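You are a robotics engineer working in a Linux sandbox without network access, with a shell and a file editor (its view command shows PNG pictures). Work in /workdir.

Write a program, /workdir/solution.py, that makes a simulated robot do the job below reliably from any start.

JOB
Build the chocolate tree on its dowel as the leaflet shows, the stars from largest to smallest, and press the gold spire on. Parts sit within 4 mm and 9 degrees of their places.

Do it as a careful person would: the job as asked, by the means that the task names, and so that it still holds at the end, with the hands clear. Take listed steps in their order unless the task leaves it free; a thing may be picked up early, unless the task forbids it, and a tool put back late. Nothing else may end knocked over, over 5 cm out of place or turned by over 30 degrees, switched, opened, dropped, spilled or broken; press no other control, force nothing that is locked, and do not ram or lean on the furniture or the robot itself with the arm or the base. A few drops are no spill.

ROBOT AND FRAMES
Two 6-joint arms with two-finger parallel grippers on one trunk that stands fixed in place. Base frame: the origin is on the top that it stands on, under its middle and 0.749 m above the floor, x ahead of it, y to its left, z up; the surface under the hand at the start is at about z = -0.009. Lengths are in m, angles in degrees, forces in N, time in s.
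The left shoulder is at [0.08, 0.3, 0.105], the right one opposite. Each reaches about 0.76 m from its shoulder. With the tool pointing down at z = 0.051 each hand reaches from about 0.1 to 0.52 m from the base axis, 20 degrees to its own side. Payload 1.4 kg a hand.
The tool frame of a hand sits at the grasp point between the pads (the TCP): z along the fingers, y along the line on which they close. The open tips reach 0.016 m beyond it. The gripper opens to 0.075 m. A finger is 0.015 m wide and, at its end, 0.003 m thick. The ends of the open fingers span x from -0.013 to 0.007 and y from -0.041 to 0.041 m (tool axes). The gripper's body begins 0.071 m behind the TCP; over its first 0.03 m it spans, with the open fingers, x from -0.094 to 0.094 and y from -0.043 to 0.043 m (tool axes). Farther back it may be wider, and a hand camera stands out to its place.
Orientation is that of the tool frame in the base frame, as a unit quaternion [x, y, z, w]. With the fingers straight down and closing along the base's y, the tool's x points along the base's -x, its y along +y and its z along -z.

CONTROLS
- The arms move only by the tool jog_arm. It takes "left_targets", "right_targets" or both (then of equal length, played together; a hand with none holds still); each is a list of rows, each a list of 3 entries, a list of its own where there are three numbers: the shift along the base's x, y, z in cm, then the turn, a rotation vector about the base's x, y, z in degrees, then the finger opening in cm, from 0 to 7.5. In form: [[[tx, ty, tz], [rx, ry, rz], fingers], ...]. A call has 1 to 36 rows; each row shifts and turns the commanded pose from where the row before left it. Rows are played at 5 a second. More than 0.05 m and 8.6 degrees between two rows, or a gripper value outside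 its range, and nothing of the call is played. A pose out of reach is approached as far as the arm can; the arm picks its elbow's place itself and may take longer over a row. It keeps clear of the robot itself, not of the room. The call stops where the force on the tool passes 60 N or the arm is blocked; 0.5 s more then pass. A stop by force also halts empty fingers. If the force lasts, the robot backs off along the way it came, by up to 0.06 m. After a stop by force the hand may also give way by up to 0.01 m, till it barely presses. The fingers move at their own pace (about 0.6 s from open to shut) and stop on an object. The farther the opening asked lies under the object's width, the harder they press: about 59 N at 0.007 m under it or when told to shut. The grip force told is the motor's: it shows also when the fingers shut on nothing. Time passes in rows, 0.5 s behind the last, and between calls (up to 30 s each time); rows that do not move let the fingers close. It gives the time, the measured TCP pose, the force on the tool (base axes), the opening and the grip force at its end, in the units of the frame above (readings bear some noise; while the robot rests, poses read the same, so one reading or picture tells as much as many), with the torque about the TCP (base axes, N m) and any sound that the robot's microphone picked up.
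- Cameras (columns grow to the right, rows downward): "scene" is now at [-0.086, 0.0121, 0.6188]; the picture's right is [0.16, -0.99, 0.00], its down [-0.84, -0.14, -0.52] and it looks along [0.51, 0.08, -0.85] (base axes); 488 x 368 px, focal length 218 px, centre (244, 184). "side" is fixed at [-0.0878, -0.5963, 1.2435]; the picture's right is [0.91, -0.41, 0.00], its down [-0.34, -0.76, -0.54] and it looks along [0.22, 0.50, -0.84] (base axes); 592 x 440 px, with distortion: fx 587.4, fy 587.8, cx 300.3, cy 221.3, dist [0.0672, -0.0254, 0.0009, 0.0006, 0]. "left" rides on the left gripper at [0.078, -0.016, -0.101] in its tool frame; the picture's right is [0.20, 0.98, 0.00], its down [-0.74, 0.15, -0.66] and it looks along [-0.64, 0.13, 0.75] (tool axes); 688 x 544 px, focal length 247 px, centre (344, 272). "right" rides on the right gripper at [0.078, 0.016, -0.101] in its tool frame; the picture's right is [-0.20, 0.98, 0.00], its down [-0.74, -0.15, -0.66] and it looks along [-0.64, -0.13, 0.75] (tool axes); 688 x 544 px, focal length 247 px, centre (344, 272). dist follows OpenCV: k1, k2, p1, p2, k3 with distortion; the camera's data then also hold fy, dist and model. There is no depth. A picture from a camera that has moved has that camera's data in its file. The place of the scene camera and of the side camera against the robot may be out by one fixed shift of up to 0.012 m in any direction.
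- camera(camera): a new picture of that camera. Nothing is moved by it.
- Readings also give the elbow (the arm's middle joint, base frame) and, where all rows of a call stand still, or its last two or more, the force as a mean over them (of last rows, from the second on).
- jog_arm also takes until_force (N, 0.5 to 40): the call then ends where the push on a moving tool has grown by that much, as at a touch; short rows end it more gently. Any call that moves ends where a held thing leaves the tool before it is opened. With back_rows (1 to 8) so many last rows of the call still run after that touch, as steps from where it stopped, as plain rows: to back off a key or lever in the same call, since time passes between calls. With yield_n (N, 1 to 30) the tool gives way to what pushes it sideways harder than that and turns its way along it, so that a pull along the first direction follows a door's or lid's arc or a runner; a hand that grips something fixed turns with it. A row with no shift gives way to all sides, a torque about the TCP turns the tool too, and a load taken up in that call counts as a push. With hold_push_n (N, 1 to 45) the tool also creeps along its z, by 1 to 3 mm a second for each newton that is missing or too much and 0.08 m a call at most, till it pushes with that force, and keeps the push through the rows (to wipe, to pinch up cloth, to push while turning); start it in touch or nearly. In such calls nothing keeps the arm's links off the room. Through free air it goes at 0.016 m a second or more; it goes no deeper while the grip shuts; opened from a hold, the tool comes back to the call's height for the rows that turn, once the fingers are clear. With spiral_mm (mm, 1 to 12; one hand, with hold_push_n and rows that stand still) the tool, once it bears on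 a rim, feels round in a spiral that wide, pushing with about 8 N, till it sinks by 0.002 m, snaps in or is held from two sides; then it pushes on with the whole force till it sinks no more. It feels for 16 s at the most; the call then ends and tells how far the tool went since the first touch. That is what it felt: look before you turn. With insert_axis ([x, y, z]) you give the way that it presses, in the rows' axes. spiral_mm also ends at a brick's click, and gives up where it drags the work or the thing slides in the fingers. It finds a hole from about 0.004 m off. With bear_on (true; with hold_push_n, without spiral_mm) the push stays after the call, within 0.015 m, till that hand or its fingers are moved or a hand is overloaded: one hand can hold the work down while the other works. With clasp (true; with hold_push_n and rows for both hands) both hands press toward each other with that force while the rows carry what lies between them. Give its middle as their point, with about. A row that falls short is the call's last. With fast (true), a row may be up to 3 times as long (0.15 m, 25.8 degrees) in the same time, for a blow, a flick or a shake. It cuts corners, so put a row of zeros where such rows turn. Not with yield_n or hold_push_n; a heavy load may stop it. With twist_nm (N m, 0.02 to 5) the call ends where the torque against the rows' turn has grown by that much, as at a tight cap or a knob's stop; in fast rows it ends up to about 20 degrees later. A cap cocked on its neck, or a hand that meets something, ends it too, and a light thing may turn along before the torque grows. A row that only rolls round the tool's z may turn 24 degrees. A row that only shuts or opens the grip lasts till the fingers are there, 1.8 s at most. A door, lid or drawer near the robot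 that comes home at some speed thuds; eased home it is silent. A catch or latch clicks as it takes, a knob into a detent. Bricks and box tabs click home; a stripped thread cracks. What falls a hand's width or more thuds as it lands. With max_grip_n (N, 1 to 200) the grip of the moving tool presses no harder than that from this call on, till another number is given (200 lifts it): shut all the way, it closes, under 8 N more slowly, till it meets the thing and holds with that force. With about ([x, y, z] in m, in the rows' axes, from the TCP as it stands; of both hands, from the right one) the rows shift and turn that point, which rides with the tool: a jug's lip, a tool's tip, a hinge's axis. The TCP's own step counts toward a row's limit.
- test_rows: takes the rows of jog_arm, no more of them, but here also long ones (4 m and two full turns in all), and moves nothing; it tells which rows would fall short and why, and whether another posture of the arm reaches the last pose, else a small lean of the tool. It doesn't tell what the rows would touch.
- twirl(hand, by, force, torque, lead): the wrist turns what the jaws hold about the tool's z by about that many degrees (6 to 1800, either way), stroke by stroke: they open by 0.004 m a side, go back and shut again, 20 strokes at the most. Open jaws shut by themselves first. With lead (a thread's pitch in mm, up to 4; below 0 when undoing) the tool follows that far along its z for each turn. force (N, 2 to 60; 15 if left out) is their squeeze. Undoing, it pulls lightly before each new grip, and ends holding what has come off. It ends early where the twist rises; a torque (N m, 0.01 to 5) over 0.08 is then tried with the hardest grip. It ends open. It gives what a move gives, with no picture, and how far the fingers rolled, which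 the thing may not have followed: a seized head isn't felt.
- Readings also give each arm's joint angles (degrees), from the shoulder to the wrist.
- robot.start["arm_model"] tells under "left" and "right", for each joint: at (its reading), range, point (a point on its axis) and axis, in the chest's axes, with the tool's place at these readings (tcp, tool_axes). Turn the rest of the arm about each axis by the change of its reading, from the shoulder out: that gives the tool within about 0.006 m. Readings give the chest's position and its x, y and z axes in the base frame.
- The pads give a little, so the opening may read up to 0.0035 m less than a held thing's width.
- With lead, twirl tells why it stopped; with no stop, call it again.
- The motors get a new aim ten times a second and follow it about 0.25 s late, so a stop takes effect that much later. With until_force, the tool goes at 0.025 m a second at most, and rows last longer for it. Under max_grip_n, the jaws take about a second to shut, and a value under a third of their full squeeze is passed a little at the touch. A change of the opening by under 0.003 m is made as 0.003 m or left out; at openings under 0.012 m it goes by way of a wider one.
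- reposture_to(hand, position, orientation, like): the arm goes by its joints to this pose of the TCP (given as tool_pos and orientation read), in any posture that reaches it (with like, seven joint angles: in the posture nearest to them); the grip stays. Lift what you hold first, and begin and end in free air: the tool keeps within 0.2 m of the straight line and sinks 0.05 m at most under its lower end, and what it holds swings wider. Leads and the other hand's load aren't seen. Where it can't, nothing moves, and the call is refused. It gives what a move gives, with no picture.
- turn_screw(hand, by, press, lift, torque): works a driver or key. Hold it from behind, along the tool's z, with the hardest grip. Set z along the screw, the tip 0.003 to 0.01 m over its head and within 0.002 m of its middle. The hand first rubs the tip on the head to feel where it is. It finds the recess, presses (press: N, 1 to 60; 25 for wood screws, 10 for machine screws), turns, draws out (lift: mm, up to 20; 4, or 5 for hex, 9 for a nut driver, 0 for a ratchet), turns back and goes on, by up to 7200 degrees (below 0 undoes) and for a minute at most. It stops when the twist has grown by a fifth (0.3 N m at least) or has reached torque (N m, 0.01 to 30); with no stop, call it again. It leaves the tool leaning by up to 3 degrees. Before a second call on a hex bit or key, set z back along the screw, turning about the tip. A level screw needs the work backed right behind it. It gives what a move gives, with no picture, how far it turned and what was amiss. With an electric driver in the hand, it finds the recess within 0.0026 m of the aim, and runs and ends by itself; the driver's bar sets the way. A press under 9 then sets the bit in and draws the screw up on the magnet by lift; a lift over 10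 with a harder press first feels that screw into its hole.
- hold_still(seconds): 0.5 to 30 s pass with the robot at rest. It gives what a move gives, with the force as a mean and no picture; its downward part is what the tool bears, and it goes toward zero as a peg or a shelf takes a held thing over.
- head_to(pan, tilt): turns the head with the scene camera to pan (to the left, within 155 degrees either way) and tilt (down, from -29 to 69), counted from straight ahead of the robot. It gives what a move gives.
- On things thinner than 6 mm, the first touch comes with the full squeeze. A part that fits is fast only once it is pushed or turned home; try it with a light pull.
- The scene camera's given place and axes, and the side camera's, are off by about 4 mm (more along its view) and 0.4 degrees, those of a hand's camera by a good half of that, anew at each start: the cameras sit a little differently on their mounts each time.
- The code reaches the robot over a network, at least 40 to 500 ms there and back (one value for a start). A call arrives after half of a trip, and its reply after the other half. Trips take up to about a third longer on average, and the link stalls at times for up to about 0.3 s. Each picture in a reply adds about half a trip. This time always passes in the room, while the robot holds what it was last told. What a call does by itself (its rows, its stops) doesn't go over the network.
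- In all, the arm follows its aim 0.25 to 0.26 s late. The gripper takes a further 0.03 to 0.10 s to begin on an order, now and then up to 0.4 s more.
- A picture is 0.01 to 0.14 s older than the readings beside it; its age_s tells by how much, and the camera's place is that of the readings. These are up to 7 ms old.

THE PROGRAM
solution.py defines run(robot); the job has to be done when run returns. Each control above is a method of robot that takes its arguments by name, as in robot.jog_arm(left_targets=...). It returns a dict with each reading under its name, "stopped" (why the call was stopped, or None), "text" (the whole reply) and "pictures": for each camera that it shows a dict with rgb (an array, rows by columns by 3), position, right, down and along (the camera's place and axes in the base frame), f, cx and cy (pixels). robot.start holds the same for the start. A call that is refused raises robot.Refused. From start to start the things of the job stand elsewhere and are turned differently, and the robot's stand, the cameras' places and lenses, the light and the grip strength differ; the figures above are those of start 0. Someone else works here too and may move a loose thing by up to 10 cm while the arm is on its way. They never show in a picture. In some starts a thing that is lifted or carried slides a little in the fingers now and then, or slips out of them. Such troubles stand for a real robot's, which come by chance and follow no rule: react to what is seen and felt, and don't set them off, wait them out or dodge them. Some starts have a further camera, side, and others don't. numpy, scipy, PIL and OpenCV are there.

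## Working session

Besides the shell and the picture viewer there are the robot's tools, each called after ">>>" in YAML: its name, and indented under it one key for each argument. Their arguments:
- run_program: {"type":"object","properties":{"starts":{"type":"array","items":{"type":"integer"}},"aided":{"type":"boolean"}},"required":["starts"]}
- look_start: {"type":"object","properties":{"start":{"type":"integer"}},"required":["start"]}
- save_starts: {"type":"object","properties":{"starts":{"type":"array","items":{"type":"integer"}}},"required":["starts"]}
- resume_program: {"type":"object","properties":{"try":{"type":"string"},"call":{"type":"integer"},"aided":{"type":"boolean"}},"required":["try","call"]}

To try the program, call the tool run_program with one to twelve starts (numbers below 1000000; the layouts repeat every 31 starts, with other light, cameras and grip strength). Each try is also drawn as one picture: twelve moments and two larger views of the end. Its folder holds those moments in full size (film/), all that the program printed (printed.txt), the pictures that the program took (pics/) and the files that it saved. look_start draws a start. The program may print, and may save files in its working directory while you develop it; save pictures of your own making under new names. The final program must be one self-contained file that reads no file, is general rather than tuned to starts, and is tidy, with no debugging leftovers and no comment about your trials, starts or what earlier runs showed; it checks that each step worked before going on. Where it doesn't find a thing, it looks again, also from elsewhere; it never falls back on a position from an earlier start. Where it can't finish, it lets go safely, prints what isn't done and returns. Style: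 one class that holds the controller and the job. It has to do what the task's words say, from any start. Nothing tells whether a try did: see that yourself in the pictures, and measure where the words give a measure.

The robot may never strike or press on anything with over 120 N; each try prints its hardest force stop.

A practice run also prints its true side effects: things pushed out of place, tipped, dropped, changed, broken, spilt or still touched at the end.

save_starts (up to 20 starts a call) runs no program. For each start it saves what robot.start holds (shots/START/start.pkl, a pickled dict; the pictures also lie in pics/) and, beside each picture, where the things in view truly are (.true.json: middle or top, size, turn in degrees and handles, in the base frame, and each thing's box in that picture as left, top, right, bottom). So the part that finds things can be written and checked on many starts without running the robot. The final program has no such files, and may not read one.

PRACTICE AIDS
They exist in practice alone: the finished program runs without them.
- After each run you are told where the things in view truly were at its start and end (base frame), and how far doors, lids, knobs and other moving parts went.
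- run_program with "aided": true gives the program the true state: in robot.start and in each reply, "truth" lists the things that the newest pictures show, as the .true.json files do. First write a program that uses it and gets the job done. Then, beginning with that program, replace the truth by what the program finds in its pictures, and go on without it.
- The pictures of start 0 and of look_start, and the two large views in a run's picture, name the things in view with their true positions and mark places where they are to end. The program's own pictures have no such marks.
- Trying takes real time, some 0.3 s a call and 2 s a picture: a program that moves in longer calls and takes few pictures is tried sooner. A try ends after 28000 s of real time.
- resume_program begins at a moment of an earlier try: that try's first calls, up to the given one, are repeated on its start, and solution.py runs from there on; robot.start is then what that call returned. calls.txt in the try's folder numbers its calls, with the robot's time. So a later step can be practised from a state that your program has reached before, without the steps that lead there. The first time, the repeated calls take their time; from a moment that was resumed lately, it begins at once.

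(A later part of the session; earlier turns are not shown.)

```bash
cd /workdir; wc -l src/*.py; cat src/e_job.py
```

```text
   688 src/a_head.py
   436 src/b_mind.py
   333 src/c_move.py
   202 src/d_plan.py
   455 src/e_job.py
  2114 total

    # ------------------------------------------------------------ the steps of the job

    def confirm(self, arm, thing):
        """Looks at a thing from where the arm is; raises if it isn't there."""
        if id(thing) not in self.look(arm).fits:
            if thing.holder is self.table:
                thing.misses += 1
                self.inspect(arm, thing, 2)
            raise RuntimeError(f"the {thing.name} isn't where it was")

    def confirm_tree(self, planned, *viewers):
        """Looks at the tree and gives the views; raises if it isn't seen on the place that was planned with."""
        views = [self.look(arm) for arm in viewers if arm]
        if not any(id(thing) in view.fits for view in views for thing in [self.foot] + self.stack):
            self.foot.misses += 1
        if self.foot.misses or norm(self.dowel(0) - planned) > 15 * MM:
            raise RuntimeError("the tree isn't where it was")
        return views

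    def grasp(self, arm, part):
        """Shuts the fingers on a part; tells whether they found it as wide as it is."""
        self.fingers(arm, 0, max_grip_n=GENTLE)
        for _ in range(4):
            gap = arm.gap
            self.fingers(arm, 0)
            if gap - arm.gap < 0.5 * MM:
                break
        return -8 * MM < arm.gap - grip_width(part.name) < (9 if part.name == "spire" else 3) * MM

    def tighten(self, arm, star):
        """A star juts out and needs a firm grip, which is built up for as long as the chocolate doesn't give."""

        def width():
            return arm.gap + PAD_GIVE * self.reply[arm.name + "_gripper_force"]

        whole, force = width(), GENTLE + 2
        while force < self.firmness * (1 if self.limp(star) else 1 + star.droops / 4):
            self.fingers(arm, 0, max_grip_n=1.07 * force)
            if whole - width() > 0.55 * MM:
                self.fingers(arm, 0, max_grip_n=force)
                star.shape = squashed(star.shape, self.held_pose(star)[1, :3], 1 - width() / whole)
                self.firmness = min(self.firmness, 0.9 * force)
                break
            force *= 1.07
        arm.held_gap = arm.gap

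    def take_over(self, arm, part, held):
        """Notes a part as held; the fingers have centred it, and may have turned it if it lay askew."""
        skew = abs(held[1, 2])
        held[1, 3] = 0
        arm.load, arm.held_gap = part, arm.gap
        self.assign(part, arm, held, [MM, 0.5 * MM, MM, DEG + skew / 3, 1.5 * DEG, DEG + skew / 2])

    def take(self, part, way):
        """Brings the fingers down round a part and shuts them."""
        arm, name = way.arm, part.name

        def goal(lift):
            return self.grip_at(part, self.pose(part), lift, way.heading, way.tilt)

        arm.opening = way.opening
        self.travel(arm, goal(way.hover))
        planned = goal(0)
        self.confirm(arm, part)
        room = self.clearance(arm, self.solve(arm, goal(0))[None], arm.opening, None, [part], False)[0]
        if norm(goal(0)[:3, 3] - planned[:3, 3]) > 15 * MM or room < 0:
            raise RuntimeError(f"things have moved round the {name}")
        above = (25 * MM if name == "spire" else part.shape.height) + 3 * MM
        self.glide(arm, goal(above))
        self.settle(arm, goal(above), MM)
        self.confirm(arm, part)
        self.settle(arm, goal(above))
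        self.glide(arm, goal(MM), 8 * MM)
        self.settle(arm, goal(0), 0.8 * MM, tries=3)
        held = inverse(self.tool(arm)) @ self.pose(part)
        if self.tool(arm)[2, 3] > goal(5 * MM)[2, 3] or not self.grasp(arm, part):
            self.fingers(arm, way.opening)
            self.glide(arm, goal(way.hover))
            self.loosen(part, self.leeway(part) / 2)
            raise self.snag(arm, arm.q, f"got no grip on the {name}")
        self.take_over(arm, part, held)

    def pick(self, part, way):
        """Takes a part up; a star that droops is set straight back, to be taken in a better way."""
        arm = way.arm
        self.take(part, way)
        if part.name in STARS:
            self.tighten(arm, part)
        tool = self.rise(arm, way.hover)
        self.check_load(arm)
        if self.hangs(part) and not self.limp(part):
            part.droops += 1
            self.lay(arm, tool)
            raise RuntimeError(f"the {part.name} drooped in the fingers")

    def check_load(self, arm):
        """Looks at the part in the fingers; a star that isn't seen there has drooped."""
        if id(arm.load) not in self.look(arm).fits and arm.load.name in STARS:
            arm.load.misses += 2

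    def well_held(self, part):
        """Whether a part in the fingers is still seen, and much as it was taken."""
        slide = self.state[part.error.at]
        return part.misses < 2 and norm(slide[:3]) < 15 * MM and norm(slide[3:]) < 14 * DEG

    def hangs(self, part):
        return part.name in STARS and not self.well_held(part)

    def hold(self, part):
        """A part's pose in the fingers; one that has swung is turned back by what it is laid on."""
        return self.held_pose(part) if self.well_held(part) else part.rest

    def put_down(self, arm, spots=()):
        """Lays the held part on the table, on one of some spots or else on the best that is free."""
        part, known, options = arm.load, {}, []
        for spot in list(spots) + list(self.free_spots(part)[:60]):
            options.append((*self.relay(arm, part, self.hold(part), spot, known), spot))
            cost, heading, spot = min(options, key=lambda option: option[0])
            if cost < (20 if len(options) > 8 or len(options) == len(spots) else 0):
                break
        if cost == np.inf:
            raise RuntimeError(f"no spot is free for the {part.name}")

        def goal(lift):
            return resting_pose(part.name, self.hold(part), spot + (self.level() + lift) * UP, heading)

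        descent = [goal(HOVER + 20 * MM * (not self.well_held(part)))]
        if self.hangs(part):
            descent = levelling_arc(goal(0), 1.7 * part.shape.radius)[:-1]
        self.travel(arm, descent[0])
        self.loosen(part, CREEP)
        self.look(arm)
        if not self.roomy(arm, goal(0)):
            raise RuntimeError(f"the spot for the {part.name} isn't free")
        for tool in descent[1:]:
            self.glide(arm, tool)
        self.lay(arm, goal(0.3 * MM))

    def roomy(self, arm, tool):
        """Whether there is room to open the fingers round their load at a pose."""
        opening = open_width(arm.load.name)
        return self.clearance(arm, self.solve(arm, tool)[None], opening, arm.load, (), False)[0] > 2 * MM

    def lay(self, arm, tool):
        """Lowers the tool to a pose that has its load on the table, and leaves that there."""
        self.glide(arm, moved(tool, 5 * MM * UP))
        self.settle(arm, tool, MM, tries=3)
        part, arm.load = arm.load, None
        rest = at_rest(part.name, self.tool(arm) @ self.hold(part))
        self.assign(part, self.table, rest, looseness(2 * MM, 3 * DEG * has_yaw(part.name, rest)))
        self.fingers(arm, open_width(part.name))
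        self.glide(arm, moved(self.tool(arm), 0.6 * HOVER * UP))
        self.confirm(arm, part)

    def nudge(self, part):
        """Slides a part that can't be gripped where it lies a little way over the table."""
        arm, tool, stroke = self.nudging(part)
        self.fingers(arm, 0, max_grip_n=FIRM)
        self.travel(arm, moved(tool, HOVER * UP))
        self.confirm(arm, part)
        self.glide(arm, moved(tool, 3 * MM * UP))
        self.settle(arm, tool, MM, tries=3)
        self.glide(arm, moved(tool, stroke), 4 * MM)
        self.forget(part)
        self.glide(arm, moved(tool, 0.8 * stroke))
        self.rise(arm, HOVER)

    def offset(self, part):
        """Where a held part's hole is, from the dowel's tip."""
        return self.pose(part)[:3, 3] - self.dowel(DOWEL_TOP)

    def thread(self, arm):
        """Sets the held part on the dowel, lowers it and lets it go."""
        part, self.snapped = arm.load, False
        _, first, last = self.threading(arm, part, self.hold(part))

        def goal(height):
            held = self.hold(part)
            tool = upright_pose(held, self.dowel(height), last, self.due_yaw(part.name))
            twist = np.interp(height, [self.lowest(part, held), entry_height(part.name)], [0, first - last])
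            return tool @ held @ frame(axes=turn(twist * UP)) @ inverse(held)

        if not (self.draw_on if self.hangs(part) else self.set_on)(arm, goal):
            part.misses, part.droops = part.misses + 2, part.droops + 1
            self.withdraw(arm, 15 * MM, part.shape.radius * np.array([(0, 1.7), (1, 1.3), (1.9, 0)]))
            raise RuntimeError(f"the {part.name} didn't go onto the dowel")
        self.assign(part, arm, self.held_pose(part), CREEP)
        lowest = max(self.seat() + 1.5 * MM, self.lowest(part, self.hold(part)))
        now = DOWEL_TOP + self.offset(part)[2]
        for height in np.linspace(now, lowest, int(max(now - lowest, 0) / (30 * MM)) + 2)[1:]:
            self.bring(arm, goal(height), 1.2 * MM, 2)
            if DOWEL_TOP + self.offset(part)[2] > height + 5 * MM:
                break
        self.leave_on_dowel(arm)

    def bring(self, arm, tool, tolerance=0.5 * MM, tries=5):
        """Takes the tool to a pose nearby, with the hole of its load going straight."""
        hole = self.hold(arm.load)[:3, 3]
        self.glide(arm, tool, 10 * MM, hole)
        self.settle(arm, tool, tolerance, hole, tries)

    def set_on(self, arm, goal):
        """Brings a part's hole down over the dowel's tip, watched from two sides; tells whether it is on."""
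        part, planned, above = arm.load, self.dowel(0), DOWEL_TOP + 4 * MM
        self.travel(arm, goal(DOWEL_TOP + APPROACH))
        self.loosen(part, self.leeway(part))
        self.confirm_tree(planned, arm)
        mate = self.watch(arm)
        self.loosen(part, CREEP)
        self.check_load(arm)
        if not self.well_held(part):
            return False
        allowance = 0 * UP
        for _ in range(5):
            for _ in range(4):
                self.bring(arm, goal(above))
                self.loosen(part, CREEP)
                self.confirm_tree(planned, arm, mate)
                if not self.well_held(part):
                    return False
                if norm(self.offset(part)[:2]) < 1.2 * MM and norm(self.pose(part)[:2, 2]) < 3 * DEG:
                    break
            self.settle(arm, moved(goal(above), allowance), 0.5 * MM, self.hold(part)[:3, 3])
            self.glide(arm, moved(goal(entry_height(part.name)), allowance), 4 * MM)
            if self.entered(part, arm, mate):
                return True
            # The next try aims a little against the way that this one went astray.
            astray = self.offset(part) * [1, 1, 0]
            allowance = 0.6 * allowance - astray * min(0.6, 1.6 * MM / norm(astray))
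            self.loosen(part, self.leeway(part) / 2)
        return False

    def draw_on(self, arm, goal):
        """Lays a hanging star level on the dowel's tip and draws its hole over that; tells whether it is on."""
        star, planned, tool, short = arm.load, self.dowel(0), goal(DOWEL_TOP), 9 * MM
        descent = levelling_arc(moved(tool, short * ahead_of(tool)), 0.866 * star.shape.radius - short)
        self.travel(arm, descent[0])
        self.confirm_tree(planned, arm)
        for tool in moved(descent[1:], self.dowel(0) - planned):
            self.glide(arm, tool, 8 * MM)
        self.assign(star, arm, star.rest, self.leeway(star) * [1, 1, 1, 0, 0, 0])
        pivot = np.r_[np.cross(np.eye(3), star.rest[:3, 3] - PADS).T, np.eye(3)]
        for count, short in enumerate(np.arange(4, -7, -1.5) * MM):
            ways = pivot * ([1, 6, 1] if count else [5, 5, 5]) * DEG
            self.cov[star.error.at, star.error.at] += ways @ ways.T
            if id(star) in self.look(arm).fits and self.offset(star)[2] < -4.5 * MM:
                held = inverse(self.tool(arm)) @ moved(self.pose(star), self.offset(star) * [-1, -1, 0])
                self.assign(star, arm, swing(upright_tilt(star.rest) - upright_tilt(held)) @ held, CREEP)
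                return True
            tool = moved(self.tool(arm), short * ahead_of(tool) - self.offset(star) * [1, 1, 0])
            self.glide(arm, tool, 2 * MM)
            self.settle(arm, tool, tries=3)
        return False

    def entered(self, part, *viewers):
        """Whether a held part is seen to have the dowel's tip in its hole; the spire's hole is a tight one."""
        self.loosen(part, 2 * CREEP)
        self.loosen(self.foot, looseness(0.7 * MM, 0, 0, 0))
        seen = [id(part) in self.look(arm).fits for arm in viewers if arm]
        *aside, height = self.offset(part)
        centred = norm(aside) < max(3 * MM, -0.7 * height)
        return any(seen) and centred and height < (-0.7 if part.name == "spire" else -3.5) * MM

    def seat_on_dowel(self, part, yaw, doubt):
        """Notes a part as lying on the others on the dowel."""
        loose = part.name == "spire"
        axes = turn((yaw - heading_of(self.pose(self.foot)[:3, 0])) * UP)
        self.assign(part, self.foot, frame((self.seat() + 2 * MM * loose) * UP, axes),
                    looseness(0.3 * MM, doubt, (0.3 + loose) * MM, (0.3 + loose) * DEG))
        self.stack.append(part)

    def leave_on_dowel(self, arm):
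        part, arm.load = arm.load, None
        self.seat_on_dowel(part, heading_of(self.pose(part)[:3, 0]), 3 * DEG)
        self.fingers(arm, open_width(part.name))
        self.loosen(self.foot, looseness(1.5 * MM, DEG, 0, 0))
        self.withdraw(arm)
        if id(part) not in self.look(arm).fits:
            self.forget(self.stack.pop())

    def seek(self, part):
        """Looks for a part that was last seen at the dowel: on the tree, and else on the table."""
        for arm in sorted(self.arms.values(), key=lambda a: norm(self.tool(a)[:3, 3] - self.dowel(self.seat()))):
            if arm.opening == 0:
                self.fingers(arm, open_width(part.name))
                self.withdraw(arm)
            self.seat_on_dowel(part, self.due_yaw(part.name) or 0, 10 * DEG)
            if self.inspect(arm, part):
                self.stray = None
                return
            self.forget(self.stack.pop())
            self.park(arm)
        if not self.search(lambda: part.holder, 5):
            raise RuntimeError(f"the {part.name} is seen neither on the tree nor on the table")

    def askew(self, part):
        due = self.due_yaw(part.name)
        return due is not None and abs(wrap(yaw_of(self.pose(part)) - due, 60 * DEG)) > 5 * DEG

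    def true_up(self, star):
        """Takes the topmost star by two tips again and turns it to its yaw."""
        self.park_both()
        ways = self.grips(star, self.pose(star), 0.6 * HOVER)
        if not ways:
            raise RuntimeError(f"the {star.name} can't be reached on the tree")
        way = min(ways, key=lambda w: w.cost + ((w.tilt - 40 * DEG) / (20 * DEG)) ** 2 + self.rng.uniform(0, 0.3))
        self.take(star, way)
        held = self.held_pose(self.stack.pop())
        tool = upright_pose(held, self.dowel(self.seat() + 1.5 * MM), way.heading, self.due_yaw(star.name))
        try:
            self.glide(way.arm, tool, 4 * MM, held[:3, 3])
            self.settle(way.arm, tool, 1.2 * MM, held[:3, 3], 2)
        finally:
            if way.arm.load:
                self.leave_on_dowel(way.arm)

    def withdraw(self, arm, lift=3 * MM, ways=((0.06, 0.05), (0.06, 0.02), (0.04, 0.02), (0.02, 0.05))):
        """Lifts a hand a little and takes it away from the tree, by the first free one of some ways back and up."""
        self.glide(arm, moved(self.tool(arm), lift * UP))
        tool = self.tool(arm)
        for back, rise in ways:
            shift = rise * UP - back * ahead_of(tool)
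            q = self.solve(arm, moved(tool, shift))
            if joint_room(q) > 2 * DEG and self.clearance(arm, q[None], arm.opening, None, [self.foot])[0] > 3 * MM:
                return self.glide(arm, moved(tool, shift))

    def press(self):
        """Lays the flat of a finger on the spire's tip and bears down, ever harder, until it snaps on."""
        spire = self.stack[-1]
        self.park_both()

        def tip():
            return apply(self.pose(spire), spire.shape.height * UP[None])[0]

        def goal(lift):
            return pressing_pose(tip() + lift * UP, heading)

        planned, (arm, heading) = self.dowel(0), self.pressing(tip())
        self.fingers(arm, 0, max_grip_n=40)
        self.travel(arm, goal(APPROACH))
        self.confirm_tree(planned, arm)
        self.glide(arm, goal(6 * MM), 8 * MM)
        self.settle(arm, goal(6 * MM), MM, FLAT)
        self.look(arm)
        self.settle(arm, goal(6 * MM), MM, FLAT)
        self.glide(arm, goal(0), 3 * MM)
        rest, lead = arm.aim, press_lead(arm.side, arm.q)
        try:
            for force in np.arange(4, PRESS + 1, 4):
                self.drive(arm, [rest + force * lead] * 2)
                if self.snapped or self.reply[arm.name + "_contact_force"][2] > 52:
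                    break
        finally:
            self.drive(arm, arm.aim + np.outer(eased(10), rest - 5 * lead - arm.aim))
            self.glide(arm, goal(APPROACH))
        self.loosen(spire, looseness(0, 0, 2 * MM, DEG))
        self.loosen(self.foot, looseness(1.5 * MM, DEG, 0, 0))
        self.look(arm)

    def next_part(self, name):
        """The part of a kind that lies nearest to the tree, if one is known."""
        parts = [part for part in self.loose() if part.name == name]
        return min(parts, key=lambda t: norm(self.pose(t)[:3, 3] - self.dowel(0)), default=None)

    def add(self, name):
        """One try at getting a part nearer to its place on the tree."""
        arm = next((arm for arm in self.arms.values() if arm.load), None)
        spots = []
        if arm is None:
            part = self.search(lambda: self.next_part(name))
            if part is None:
                # It may lie askew or have been taken for another part, so all are made out afresh.
                self.fallen.add(name)
                for other in self.loose():
                    self.forget(other)
                raise RuntimeError(f"the {name} can't be found")
            self.park_both()
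            way = self.plan(part)
            if way is None:
                return self.nudge(part)
            arm, spots = way.arm, way.spots
            self.pick(part, way)
        part = arm.load
        fit = (self.well_held(part) or self.limp(part)) and self.threading(arm, part, self.hold(part))[0] < np.inf
        if spots or not fit:
            self.put_down(arm, spots)
        else:
            self.thread(arm)

    def get_bearings(self):
        """Finds the foot, calibrates both arms on it, and finds the parts."""
        self.overview(self.leaflet)
        self.overview(self.foot)
        self.territory.append(self.dowel(0))
        self.park_both()
        for arm in self.arms.values():
            for _ in range(10):
                if len(arm.views) < 6:
                    self.survey(self.survey_options(arm))
            self.park(arm)
        self.search(lambda: len(self.known()) == len(self.things), 8)

    def attempt(self, step, *arguments):
        """Does a step; tells whether it went without trouble."""
        try:
            step(*arguments)
            return True
        except (RuntimeError, self.robot.Refused) as trouble:
            print(f"Trouble: {trouble}.")
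            return False

    def advance(self, tries):
        """One more try at the next step of the job."""
        if self.foot.misses:
            self.park_both()
            self.overview(self.foot)
        if self.stray and self.stray.holder is None:
            return self.seek(self.stray)
        self.stray = None
        if self.stack and tries < 4 and self.askew(self.stack[-1]) and not any(a.load for a in self.arms.values()):
            self.true_up(self.stack[-1])
        elif len(self.stack) < len(ORDER):
            self.add(ORDER[len(self.stack)])
        else:
            self.press()

    def done(self):
        return len(self.stack) == len(ORDER) and self.snapped

    def finish(self):
        """Lays down what is still held, clears the hands and tells what is left to do."""
        for arm in self.arms.values():
            for _ in range(3):
                if arm.load is not None:
                    self.attempt(self.put_down, arm)
            if len(arm.views):
                self.attempt(self.park, arm)
        if len(self.stack) < len(ORDER):
            print("Not done: these parts aren't on the tree:", ", ".join(ORDER[len(self.stack):]))
        elif not self.snapped:
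            print("Not done: the spire is on the dowel, but hasn't snapped home.")

    def run(self):
        if any(self.attempt(self.get_bearings) for _ in range(3)):
            tries = height = 0
            while not self.done() and tries < 12:
                self.attempt(self.advance, tries)
                tries = 0 if len(self.stack) > height else tries + 1
                height = max(height, len(self.stack))
        self.finish()


def run(robot):
    ChocolateTree(robot).run()
```

```bash
cd /workdir; cat dev/y5.py; cat dev/mk.sh; cat dev/ed.py; grep -n "def " src/c_move.py src/d_plan.py src/b_mind.py
```

```text
_H=FOOT_TOP+sum(SHAPES[n].height for n in ORDER[:-1])
Dev.seat=lambda s:_H+sum(p.shape.height for p in s.stack)
def _adv(s,tries):
    if s.foot.misses:
        s.park_both();s.overview(s.foot)
    if s.stray and s.stray.holder is None: return s.seek(s.stray)
    s.stray=None
    s.press() if s.stack else s.add('spire')
Dev.advance=_adv
Dev.done=lambda s:len(s.stack)>0
Dev.finish=lambda s:builtins.print([l.strip() for l in _LOG if 'grasp' in l])
#!/bin/sh
cd /workdir; cat src/*.py > solution.py; [ "$1" = final ] || cat dev/tail.py >> solution.py; python -m py_compile solution.py && wc -l solution.py
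A,B,C,D,E=['/workdir/src/'+n for n in('a_head.py','b_mind.py','c_move.py','d_plan.py','e_job.py')]
def sub(f,a,b):
    s=open(f).read();assert s.count(a)==1,(s.count(a),f,a);open(f,'w').write(s.replace(a,b))
def cut(f,a,b,new):
    s=open(f).read();assert s.count(a)==1,(s.count(a),a);i=s.index(a);j=s.index(b,i+len(a)) if b else len(s);open(f,'w').write(s[:i]+new+s[j:])
src/c_move.py:2:    def look(self, arm):
src/c_move.py:15:    def glance(self, thing):
src/c_move.py:24:    def overview(self, thing):
src/c_move.py:34:    def other(self, arm):
src/c_move.py:37:    def balls(self, arm, q, opening, load=None):
src/c_move.py:48:    def clearance(self, arm, q, opening, load=None, but=(), table=True, far=0.06):
src/c_move.py:78:    def vias(self, arm, ends, wildness, count=200):
src/c_move.py:92:    def route(self, arm, goal):
src/c_move.py:97:        def clear(q):
src/c_move.py:101:        def advance(a, b):
src/c_move.py:107:        def grow(tree, via):
src/c_move.py:129:    def admitted(self, arm, tools):
src/c_move.py:136:    def snag(arm, q, trouble):
src/c_move.py:143:    def rows(self, arm, aims):
src/c_move.py:149:    def drive(self, arm, aims, **options):
src/c_move.py:165:    def paced(self, arm, start, goal, stride):
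src/c_move.py:172:    def travel(self, arm, tool):
src/c_move.py:188:    def glide(self, arm, tool, stride=15 * MM, point=np.zeros(3)):
src/c_move.py:199:    def rise(self, arm, height):
src/c_move.py:210:    def settle(self, arm, tool, tolerance=0.6 * MM, point=np.zeros(3), tries=5):
src/c_move.py:223:    def fingers(self, arm, opening, **options):
src/c_move.py:227:    def park(self, arm):
src/c_move.py:237:    def park_both(self):
src/c_move.py:243:    def viewpoints(self, arm, targets, distances, tilts=(-10, 40), count=4000):
src/c_move.py:258:    def in_sight(arm, tools, points, farthest):
src/c_move.py:264:    def visit(self, arm, tools, scores):
src/c_move.py:275:    def survey_options(self, arm):
src/c_move.py:293:    def survey(self, options):
src/c_move.py:301:    def search(self, wanted, most=14):
src/c_move.py:311:    def inspect(self, arm, thing, tries=3):
src/c_move.py:324:    def watch(self, arm):
src/d_plan.py:4:    def dowel(self, height):
src/d_plan.py:7:    def seat(self):
src/d_plan.py:11:    def limp(self, part):
src/d_plan.py:15:    def grip_at(self, part, pose, lift, heading, tilt):
src/d_plan.py:21:    def due_yaw(self, name):
src/d_plan.py:29:    def burden(self, arm, tools, opening, but, offsets, least=2 * MM):
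src/d_plan.py:43:    def grips(self, part, pose, hover=HOVER):
src/d_plan.py:61:    def viable(self, way):
src/d_plan.py:69:    def lowest(self, part, held):
src/d_plan.py:73:    def threading(self, arm, part, held):
src/d_plan.py:84:        def costs(height, rise, hanging=False):
src/d_plan.py:100:    def direct(self, part, pose, known):
src/d_plan.py:110:    def table_room(self, part, places, far):
src/d_plan.py:120:    def free_spots(self, part):
src/d_plan.py:127:    def relay(self, arm, part, held, spot, known):
src/d_plan.py:142:    def plan(self, part):
src/d_plan.py:166:    def nudging(self, part):
src/d_plan.py:187:    def pressing(self, tip):
src/b_mind.py:9:    def __init__(self, robot):
src/b_mind.py:35:    def unknowns(self, sigmas, means=0.0):
src/b_mind.py:43:    def new_arm(self, name, side):
src/b_mind.py:58:    def new_thing(self, name):
src/b_mind.py:63:    def fade(self, values, kept):
src/b_mind.py:70:    def loosen(self, thing, sigmas):
src/b_mind.py:73:    def assign(self, thing, holder, rest, sigmas):
src/b_mind.py:79:    def linearise(self, pose_of):
src/b_mind.py:84:    def absorb(self, slopes, info, pull, floor):
src/b_mind.py:94:    def mounting(self, arm, state):
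src/b_mind.py:97:    def joint_errors(self, arm, q, state):
src/b_mind.py:101:    def tool(self, arm, state=None, q=None):
src/b_mind.py:106:    def solve(self, arm, tool):
src/b_mind.py:111:    def level(self):
src/b_mind.py:114:    def held_pose(self, thing, state=None):
src/b_mind.py:119:    def pose(self, thing, state=None):
src/b_mind.py:129:    def eye(self, view, state):
src/b_mind.py:135:    def known(self):
src/b_mind.py:138:    def loose(self):
src/b_mind.py:141:    def link_balls(self, arm, q):
src/b_mind.py:151:    def note(self, reply):
src/b_mind.py:159:    def follow(self, arm, read):
src/b_mind.py:167:    def view_of(self, picture, arm):
src/b_mind.py:188:    def hand(arm):
src/b_mind.py:191:    def occlusion(self, view, state, but=None):
src/b_mind.py:199:        def hidden(points):
src/b_mind.py:208:    def match(self, view, thing, slack=np.zeros(6)):
src/b_mind.py:225:    def accept(self, view, thing, fit):
src/b_mind.py:234:    def track(self, view, thing):
src/b_mind.py:253:    def leeway(self, thing):
src/b_mind.py:261:    def calibrate_mount(self, view):
src/b_mind.py:273:    def study(self, view):
src/b_mind.py:277:        def prominence(thing):
src/b_mind.py:294:    def size_lead(self, view, part):
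src/b_mind.py:309:    def suspect(self, place, reach):
src/b_mind.py:314:    def forget(self, part):
src/b_mind.py:323:    def identify(self, view, place, radius, tint, hidden):
src/b_mind.py:358:    def discover(self, view):
src/b_mind.py:394:    def vacant(self, name, rest):
src/b_mind.py:400:    def locate(self, view, thing):
src/b_mind.py:433:    def calibrated(self, arm, limit=0.7 * DEG):
```

```bash
cd /workdir; cat src/c_move.py
```

```text
    def look(self, arm):
        """Takes and studies a picture of a hand camera."""
        view = self.view_of(self.robot.camera(camera=arm.name)["pictures"][arm.name], arm)
        if len(arm.views) < 3 and arm.gap > 60 * MM and arm.load is None:
            self.calibrate_mount(view)
        arm.views.append(arm.q)
        self.study(view)
        if self.foot.misses:
            self.glance(self.foot)
        if len(self.known()) < len(self.things) and self.calibrated(arm, 1.2 * DEG):
            self.discover(view)
        return view

    def glance(self, thing):
        """Looks for the foot or the leaflet with the head camera; tells whether it is seen."""
        view = self.view_of(self.robot.camera(camera="scene")["pictures"]["scene"], None)
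        shown = 1 if thing.holder is None else self.track(view, thing)
        if id(thing) not in view.fits and (shown > 0.5 or thing.misses):
            self.locate(view, thing)
        self.head = view.pose[:3, 3]
        return id(thing) in view.fits

    def overview(self, thing):
        """Turns the head until the foot or the leaflet is seen."""
        for pan, tilt in ((0, 52), (25, 42), (-25, 50), (10, 62), (45, 50), (0, 58)):
            if self.glance(thing):
                return
            self.note(self.robot.head_to(pan=pan, tilt=tilt))
        raise RuntimeError(f"the {thing.name} can't be found")

    # ------------------------------------------------------------ keeping clear

    def other(self, arm):
        return next(a for a in self.arms.values() if a is not arm)

    def balls(self, arm, q, opening, load=None):
        """Balls round an arm's links, hand and load, for a batch of joint readings."""
        local = gripper(round(opening / MM)).balls
        if load is not None:
            rim = apply(self.held_pose(load), load.shape.edges[::len(load.shape.edges) // 50, :3])
            if not self.well_held(load):
                rim = np.vstack((rim - PADS) @ turn(vec(0, [0, -45, -90], 0) * DEG) + PADS)
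            local = np.r_[local, np.c_[rim, np.full(len(rim), 2 * MM)]]
        links, radii = self.link_balls(arm, q)
        return np.concatenate([links, apply(self.tool(arm, q=q), local[:, :3])], -2), np.r_[radii, local[:, 3]]

    def clearance(self, arm, q, opening, load=None, but=(), table=True, far=0.06):
        """The room round an arm at each of a batch of joint readings, up to far."""
        centres, radii = self.balls(arm, q, opening, load)
        body, body_radii = centres[:, :5], radii[:5]
        centres, radii = centres[:, 6:], radii[6:]
        room = np.full(centres.shape[:2], far)
        if table:
            room = np.minimum(room, centres[..., 2] - radii - self.level())
        fence = ConvexHull(np.array(self.territory)[:, :2]).equations
        room = np.minimum(room, 0.15 - (centres[..., :2] @ fence[:, :2].T + fence[:, 2]).max(-1) - radii)
        solids = [(t.shape.pieces, self.pose(t), 12 * MM * (t is self.leaflet)) for t in self.known()
                  if t is not load and not any(t is b for b in but)]
        for pieces, pose, doubt in solids + [(self.stand, np.eye(4), 6 * MM), (self.plates, np.eye(4), 6 * MM)]:
            local = apply(inverse(pose), centres)
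            for piece in pieces:
                near = norm(local - piece.centre) < piece.radius + radii + far
                depth = (local[near] @ piece.planes[:, :3].T + piece.planes[:, 3]).max(-1)
                depth -= doubt + np.broadcast_to(radii, near.shape)[near]
                if pieces is self.plates:
                    # Their place is known only roughly, and a part may lie right beside them.
                    depth = np.maximum(depth, 4 * MM + depth / 8)
                room[near] = np.minimum(room[near], depth)
        own = norm(centres[:, 10:, None] - body[:, None]) - radii[10:, None] - body_radii
        mate = self.other(arm)
        others, other_radii = self.balls(mate, mate.q, mate.opening)
        bulky = other_radii > 8 * MM
        across = np.sqrt(np.maximum((centres ** 2).sum(-1)[..., None] - 2 * centres @ others[bulky].T
                                    + (others[bulky] ** 2).sum(-1), 0)) - radii[:, None] - other_radii[bulky]
        return np.min([room.min(1), own.min((1, 2)) - 5 * MM, across.min((1, 2)) - 20 * MM], 0)

    def vias(self, arm, ends, wildness, count=200):
        """Random joint readings between two others, raised and drawn in, the nearest to both first."""
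        rng = self.rng
        blend = np.clip(rng.uniform(-0.5, 1.5, (count, 1)), 0, 1)
        tools = self.tool(arm, q=ends[0] + blend * (ends[1] - ends[0]))
        inward = (arm_base(arm.side) - tools[:, :3, 3]) * [1, 1, 0]
        places = tools[:, :3, 3] + inward * rng.uniform(-0.3 * wildness, 0.65, (count, 1))
        places[:, 2] = np.minimum(places[:, 2] + rng.uniform(-0.1, 0.3, count), 0.33 + 0.1 * wildness)
        spin, tip = wildness * rng.normal(size=(2, count, 1)) * 0.5
        vias = self.solve(arm, frame(places, turn(spin * UP) @ tools[:, :3, :3] @ turn(tip * vec(0, 1, 0))))
        vias[:, 0] += wildness * rng.normal(size=count) * 0.3
        vias = vias[(joint_room(vias) > 4 * DEG) & (abs(vias[:, 4] - np.pi / 2) < 65 * DEG)]
        return vias[np.argsort(joint_distance(vias[:, None], ends).sum(1))]

    def route(self, arm, goal):
        """Joint readings to pass through on a clear way to a goal, found by growing a tree from each end."""
        ends = np.array([arm.q, goal])
        spare = self.clearance(arm, ends, arm.opening, arm.load) - 3 * MM

        def clear(q):
            needed = np.minimum((spare + 0.08 * joint_distance(q[:, None], ends)).min(1), margin)
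            return self.clearance(arm, q, arm.opening, arm.load, far=margin + 0.03) >= needed

        def advance(a, b):
            """How far a straight way is clear, and whether that is all of it."""
            way = np.linspace(a, b, int(joint_distance(a, b) / (12 * MM)) + 3)
            blocked = np.flatnonzero(~clear(way))
            return (way[max(blocked[0] - 2, 0)], False) if len(blocked) else (b, True)

        def grow(tree, via):
            """Adds a branch towards a via; a tree holds the whole way to each of its nodes."""
            branch = min(tree, key=lambda way: joint_distance(way[-1], via))
            node, there = advance(branch[-1], via)
            tree.append(branch + [node])
            return there

        trees = [[ends[0]]], [[ends[1]]]
        for wildness, margin in ((0.3, 24 * MM), (0.7, 22 * MM), (1, 17 * MM), (1, 13 * MM), (1.3, 10 * MM)):
            margin += 16 * MM * (len(arm.views) < 4)
            vias = np.r_[ends[1:], self.vias(arm, ends, wildness)]
            for k, via in enumerate(vias[clear(vias)][:50]):
                first, second = trees[::1 if k % 2 == 0 else -1]
                grow(first, via)
                if grow(second, first[-1][-1]):
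                    path, stops = trees[0][-1] + trees[1][-1][-2::-1], [0]
                    while stops[-1] < len(path) - 1:
                        stops.append(next(i for i in range(len(path) - 1, 0, -1)
                                          if i == stops[-1] + 1 or advance(path[stops[-1]], path[i])[1]))
                    return np.array(path)[stops[1:]]
        raise self.snag(arm, goal, "has no clear way")

    def admitted(self, arm, tools):
        """Whether the robot, which keeps well clear of its own body, lets the hand have all of some poses."""
        trials = (self.rows(arm, np.linspace(arm.aim, q, 5)[1:]) for q in self.solve(arm, tools))
        replies = (self.robot.test_rows(**{arm.name + "_targets": rows}) for rows in trials)
        return not any("no clear posture" in reply["text"] for reply in replies)

    @staticmethod
    def snag(arm, q, trouble):
        """Notes a posture that couldn't be had, so that plans shun it; gives the error to raise."""
        arm.snags.append(q)
        return RuntimeError(f"the {arm.name} arm {trouble}")

    # ------------------------------------------------------------ moving

    def rows(self, arm, aims):
        poses = arm_chain(arm.side, np.vstack([arm.aim, aims]))[2]
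        shifts = np.diff(poses[:, :3, 3], axis=0) * 100
        turns = turn_vector(poses[1:, :3, :3] @ np.swapaxes(poses[:-1, :3, :3], 1, 2)) / DEG
        return [[s.tolist(), t.tolist(), min(arm.opening * 100, 7.5)] for s, t in zip(shifts, turns)]

    def drive(self, arm, aims, **options):
        """Plays joint aims as rows; raises if the arm is stopped or loses its load."""
        for chunk in np.array_split(aims, (len(aims) - 1) // 36 + 1):
            reply = self.robot.jog_arm(**{arm.name + "_targets": self.rows(arm, chunk)}, **options)
            self.note(reply)
            trouble = reply["stopped"] or ("out of reach" in reply["text"] and "a pose was out of reach")
            arm.aim = arm.q if trouble else chunk[-1]
            if arm.load is not None and (arm.gap < arm.held_gap - 8 * MM or "left the tool" in str(trouble)):
                name = arm.load.name
                self.fallen.add(name)
                self.forget(arm.load)
                arm.load = None
                raise RuntimeError(f"the {name} slipped out of the fingers")
            if trouble:
                raise self.snag(arm, aims[-1], f"was stopped: {trouble}")

    def paced(self, arm, start, goal, stride):
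        """Joint aims from a start to a goal, eased in and out, the tool going a stride a row at most."""
        poses = arm_chain(arm.side, np.linspace(start, goal, 21))[2]
        steps = to_step(inverse(poses[:-1]) @ poses[1:])
        count = int(32 * max(norm(steps[:, :3]).max() / stride, norm(steps[:, 3:]).max() / (8 * DEG))) + 1
        return start + np.outer(eased(count), goal - start)

    def travel(self, arm, tool):
        """Takes a tool to a pose by a clear way."""
        goal = self.solve(arm, tool)
        if joint_room(goal) < DEG:
            raise self.snag(arm, goal, "can't reach a pose")
        stops = np.vstack([arm.aim, self.route(arm, goal)])
        legs = []
        for a, b in zip(stops, stops[1:]):
            room = self.clearance(arm, np.linspace(a, b, 12)[2:-2], arm.opening, arm.load).min()
            legs.append(self.paced(arm, a, b, np.clip(1.3 * room, 15 * MM, 32 * MM if arm.load else 45 * MM)))
        aims = np.vstack([np.vstack([leg, leg[-1]]) for leg in legs])
        trial = self.rows(arm, aims[::-(len(aims) // 36 + 1)][::-1])
        if "fall short" in self.robot.test_rows(**{arm.name + "_targets": trial})["text"]:
            raise self.snag(arm, goal, "can't follow its way")
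        self.drive(arm, aims)

    def glide(self, arm, tool, stride=15 * MM, point=np.zeros(3)):
        """Takes a point of the tool straight to its place at a pose nearby, keeping the lead that the aim has."""
        start = self.tool(arm) @ frame(point)
        step = to_step(inverse(start) @ tool @ frame(point))
        count = int(1.6 * max(norm(step[:3]) / stride, norm(step[3:]) / (5 * DEG))) + 1
        way = self.solve(arm, start @ to_pose(np.outer(eased(count), step)) @ frame(-point))
        if joint_room(way).min() < min(0, joint_room(arm.q)):
            raise self.snag(arm, way[-1], "can't reach a pose")
        aims = way + np.clip(arm.aim - arm.q, -1.5 * DEG, 1.5 * DEG)
        self.drive(arm, np.vstack([aims, aims[-1]]))

    def rise(self, arm, height):
        """Lifts a hand, drawn back first where the robot's body is in the way; gives the pose that it rose from."""
        tool = self.tool(arm)
        for _ in range(5):
            if self.admitted(arm, moved(tool, np.outer([0.6, 1, 0.3], height * UP))):
                break
            tool = moved(tool, 0.5 * MM * UP - 10 * MM * ahead_of(tool))
            self.glide(arm, tool)
        self.glide(arm, moved(tool, height * UP))
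        return tool

    def settle(self, arm, tool, tolerance=0.6 * MM, point=np.zeros(3), tries=5):
        """Corrects the aim by the readings until a point of the tool rests where it should, or is held off."""
        target = apply(tool, point[None])[0]
        for _ in range(tries):
            now = self.tool(arm)
            askew = norm(to_step(inverse(now) @ tool)[3:]) > 0.7 * DEG
            held_off = norm(self.reply[arm.name + "_contact_force"]) > 25
            if held_off or norm(apply(now, point[None])[0] - target) < tolerance and not askew:
                return
            axes = (tool if askew else now)[:3, :3]
            change = self.solve(arm, frame(target - axes @ point, axes)) - arm.q
            self.drive(arm, [arm.aim + 0.75 * change * min(1, 2 * DEG / abs(change).max())])

    def fingers(self, arm, opening, **options):
        arm.opening = min(opening, MAX_GAP)
        self.drive(arm, [arm.aim] * 2, **options)

    def park(self, arm):
        """Folds an arm back over its own side, away from the tree."""
        headings = arm.side * np.array([15, 35, 55, -5]) * DEG
        tools = frame(arm_base(arm.side) * [1, 1, 0] + 0.2 * bearing(headings) + 0.29 * UP,
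                      attitude(headings, 45 * DEG))
        room = self.clearance(arm, self.solve(arm, tools), MAX_GAP, far=20 * MM)
        tool = tools[(np.minimum(norm((tools[:, :3, 3] - self.dowel(0))[:, :2]), 0.25) + 3 * room).argmax()]
        if norm(self.tool(arm)[:3, 3] - tool[:3, 3]) > 30 * MM:
            self.travel(arm, tool)

    def park_both(self):
        for arm in self.arms.values():
            self.park(arm)

    # ------------------------------------------------------------ looking round

    def viewpoints(self, arm, targets, distances, tilts=(-10, 40), count=4000):
        """Random clear tool poses whose camera has one of the targets in the open part of its picture."""
        rng, spread = self.rng, np.clip(np.arange(count) / 1000, 1, 1.75)  # later ones serve where room is short
        targets = targets[rng.integers(len(targets), size=count)]
        headings = heading_of(targets - arm_base(arm.side)) + rng.normal(size=count) * spread * 40 * DEG
        axes = attitude(headings, rng.uniform(*tilts, count) * DEG) @ arm.camera[:3, :3]
        rays = vec(rng.uniform(-0.6, 0.6, count) * spread, rng.uniform(-0.75, -0.25, count), 1)
        rays *= (rng.uniform(*distances, count) / norm(rays))[:, None]
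        tools = frame(targets - (axes @ rays[..., None])[..., 0], axes) @ inverse(arm.camera)
        q = self.solve(arm, tools)
        fine = np.flatnonzero((joint_room(q) > 8 * DEG) & (tools[:, 2, 3] > 0.11))[:250]
        fine = fine[self.clearance(arm, q[fine], arm.opening, arm.load) > 50 * MM] if len(fine) else fine
        return tools[fine], q[fine]

    @staticmethod
    def in_sight(arm, tools, points, farthest):
        """For each tool pose and point, whether the hand camera would see it past the gripper."""
        seen = apply(inverse(tools @ arm.camera), points)
        u, v = np.moveaxis(seen[..., :2] / np.maximum(seen[..., 2:], MM), -1, 0)
        return (abs(u) < 1.25) & (abs(v) < 1) & ((v < -0.2) | (abs(u) > 0.8)) & (norm(seen) < farthest)

    def visit(self, arm, tools, scores):
        """Goes to the best of some poses that can be reached; tells whether there was one."""
        for k in np.argsort(-scores)[:4]:
            try:
                self.travel(arm, tools[k])
                return True
            except RuntimeError:
                if norm(arm.aim - arm.q) == 0:
                    self.park(arm)
        return False

    def survey_options(self, arm):
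        """Views for an arm, rated by the unsearched table and the landmarks they show, and by novelty."""
        chances = self.interest / self.interest.sum()
        marks = np.array([middle(t.name, self.pose(t)) for t in self.known() if t is not self.leaflet])
        targets = np.r_[self.spots[self.rng.choice(len(chances), 30, p=chances)], marks]
        tools, q = self.viewpoints(arm, targets if len(arm.views) > 1 else self.dowel(0.05)[None], (0.2, 0.38))
        eyes = (tools @ arm.camera)[:, None, :3, 3]
        shown = self.in_sight(arm, tools, self.spots, 0.44) & (eyes[..., 2] > 0.58 * norm(eyes - self.spots))
        novelty = np.min([norm((q - past) * [0.5, 0.7, 0.7, 1, 1, 0.7]) for past in arm.views + [arm.q]], 0)
        scores = np.sqrt(self.in_sight(arm, tools, marks, 0.4).sum(1)) * (0.3 + np.minimum(novelty, 1))
        if len(self.known()) < len(self.things):
            scores = 0.3 * scores + 6 * (shown @ chances) * (scores > 0 if len(arm.views) < 5 else 1)
        if len(arm.views) < 5:
            rim = self.dowel(FOOT_TOP) + self.foot.shape.radius * bearing(np.arange(8) * np.pi / 4)
            centres, radii = self.balls(arm, q, arm.opening)
            scores = scores * [0.3 ** passes_within(rim, self.head, c, radii).any(1).sum() for c in centres]
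        return Record(arm=arm, tools=tools, scores=scores, shown=shown)

    def survey(self, options):
        """Takes a view. An arm that isn't calibrated yet goes by the foot, so that must not have been moved."""
        arm = options.arm
        if self.visit(arm, options.tools, options.scores):
            if self.calibrated(arm) or self.glance(self.foot) or len(arm.views) >= 5:
                self.interest[options.shown[options.scores.argmax()]] *= 0.4
                self.look(arm)

    def search(self, wanted, most=14):
        """Looks over the table from ever new places until wanted() gives what it is after."""
        for _ in range(most):
            if wanted():
                break
            options = max(map(self.survey_options, self.arms.values()), key=lambda o: o.scores.max(initial=-1))
            self.park(self.other(options.arm))
            self.survey(options)
        return wanted()

    def inspect(self, arm, thing, tries=3):
        """Looks at a thing from new places; gives its fit once it is seen."""
        for _ in range(tries):
            if thing.holder is None:
                return None
            target = middle(thing.name, self.pose(thing))[None]
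            tools, q = self.viewpoints(arm, target, (0.16, 0.3), (0, 60))
            down = (tools @ arm.camera)[:, :3, 3] - target
            scores = np.minimum(norm(q - arm.q), 0.6) - 2 * norm(down) - 2 * abs(down[:, 2] / norm(down) - 0.6)
            if self.visit(arm, tools, scores) and id(thing) in (view := self.look(arm)).fits:
                return view.fits[id(thing)]
        return None

    def watch(self, arm):
        """Sets the free arm's camera on the dowel's tip from the side; gives that arm if it could."""
        mate, tip = self.other(arm), self.dowel(DOWEL_TOP)
        tools, q = self.viewpoints(mate, tip[None], (0.2, 0.42), (30, 75))
        sight = (tools @ mate.camera)[:, :3, 3] - tip
        ahead = ahead_of(self.tool(arm))
        scores = (norm(np.cross(sight, ahead)[:, 2:]) - 0.5 * abs(sight[:, 2]) + 0.2 * sight @ ahead) / norm(sight)
        scores -= 2 * norm(sight) + 0.1 * norm(q - mate.q)
        apart = norm((tools[:, :3, 3] - tip)[:, :2]) > 0.14
        return mate if self.visit(mate, tools[apart], scores[apart]) else None
```

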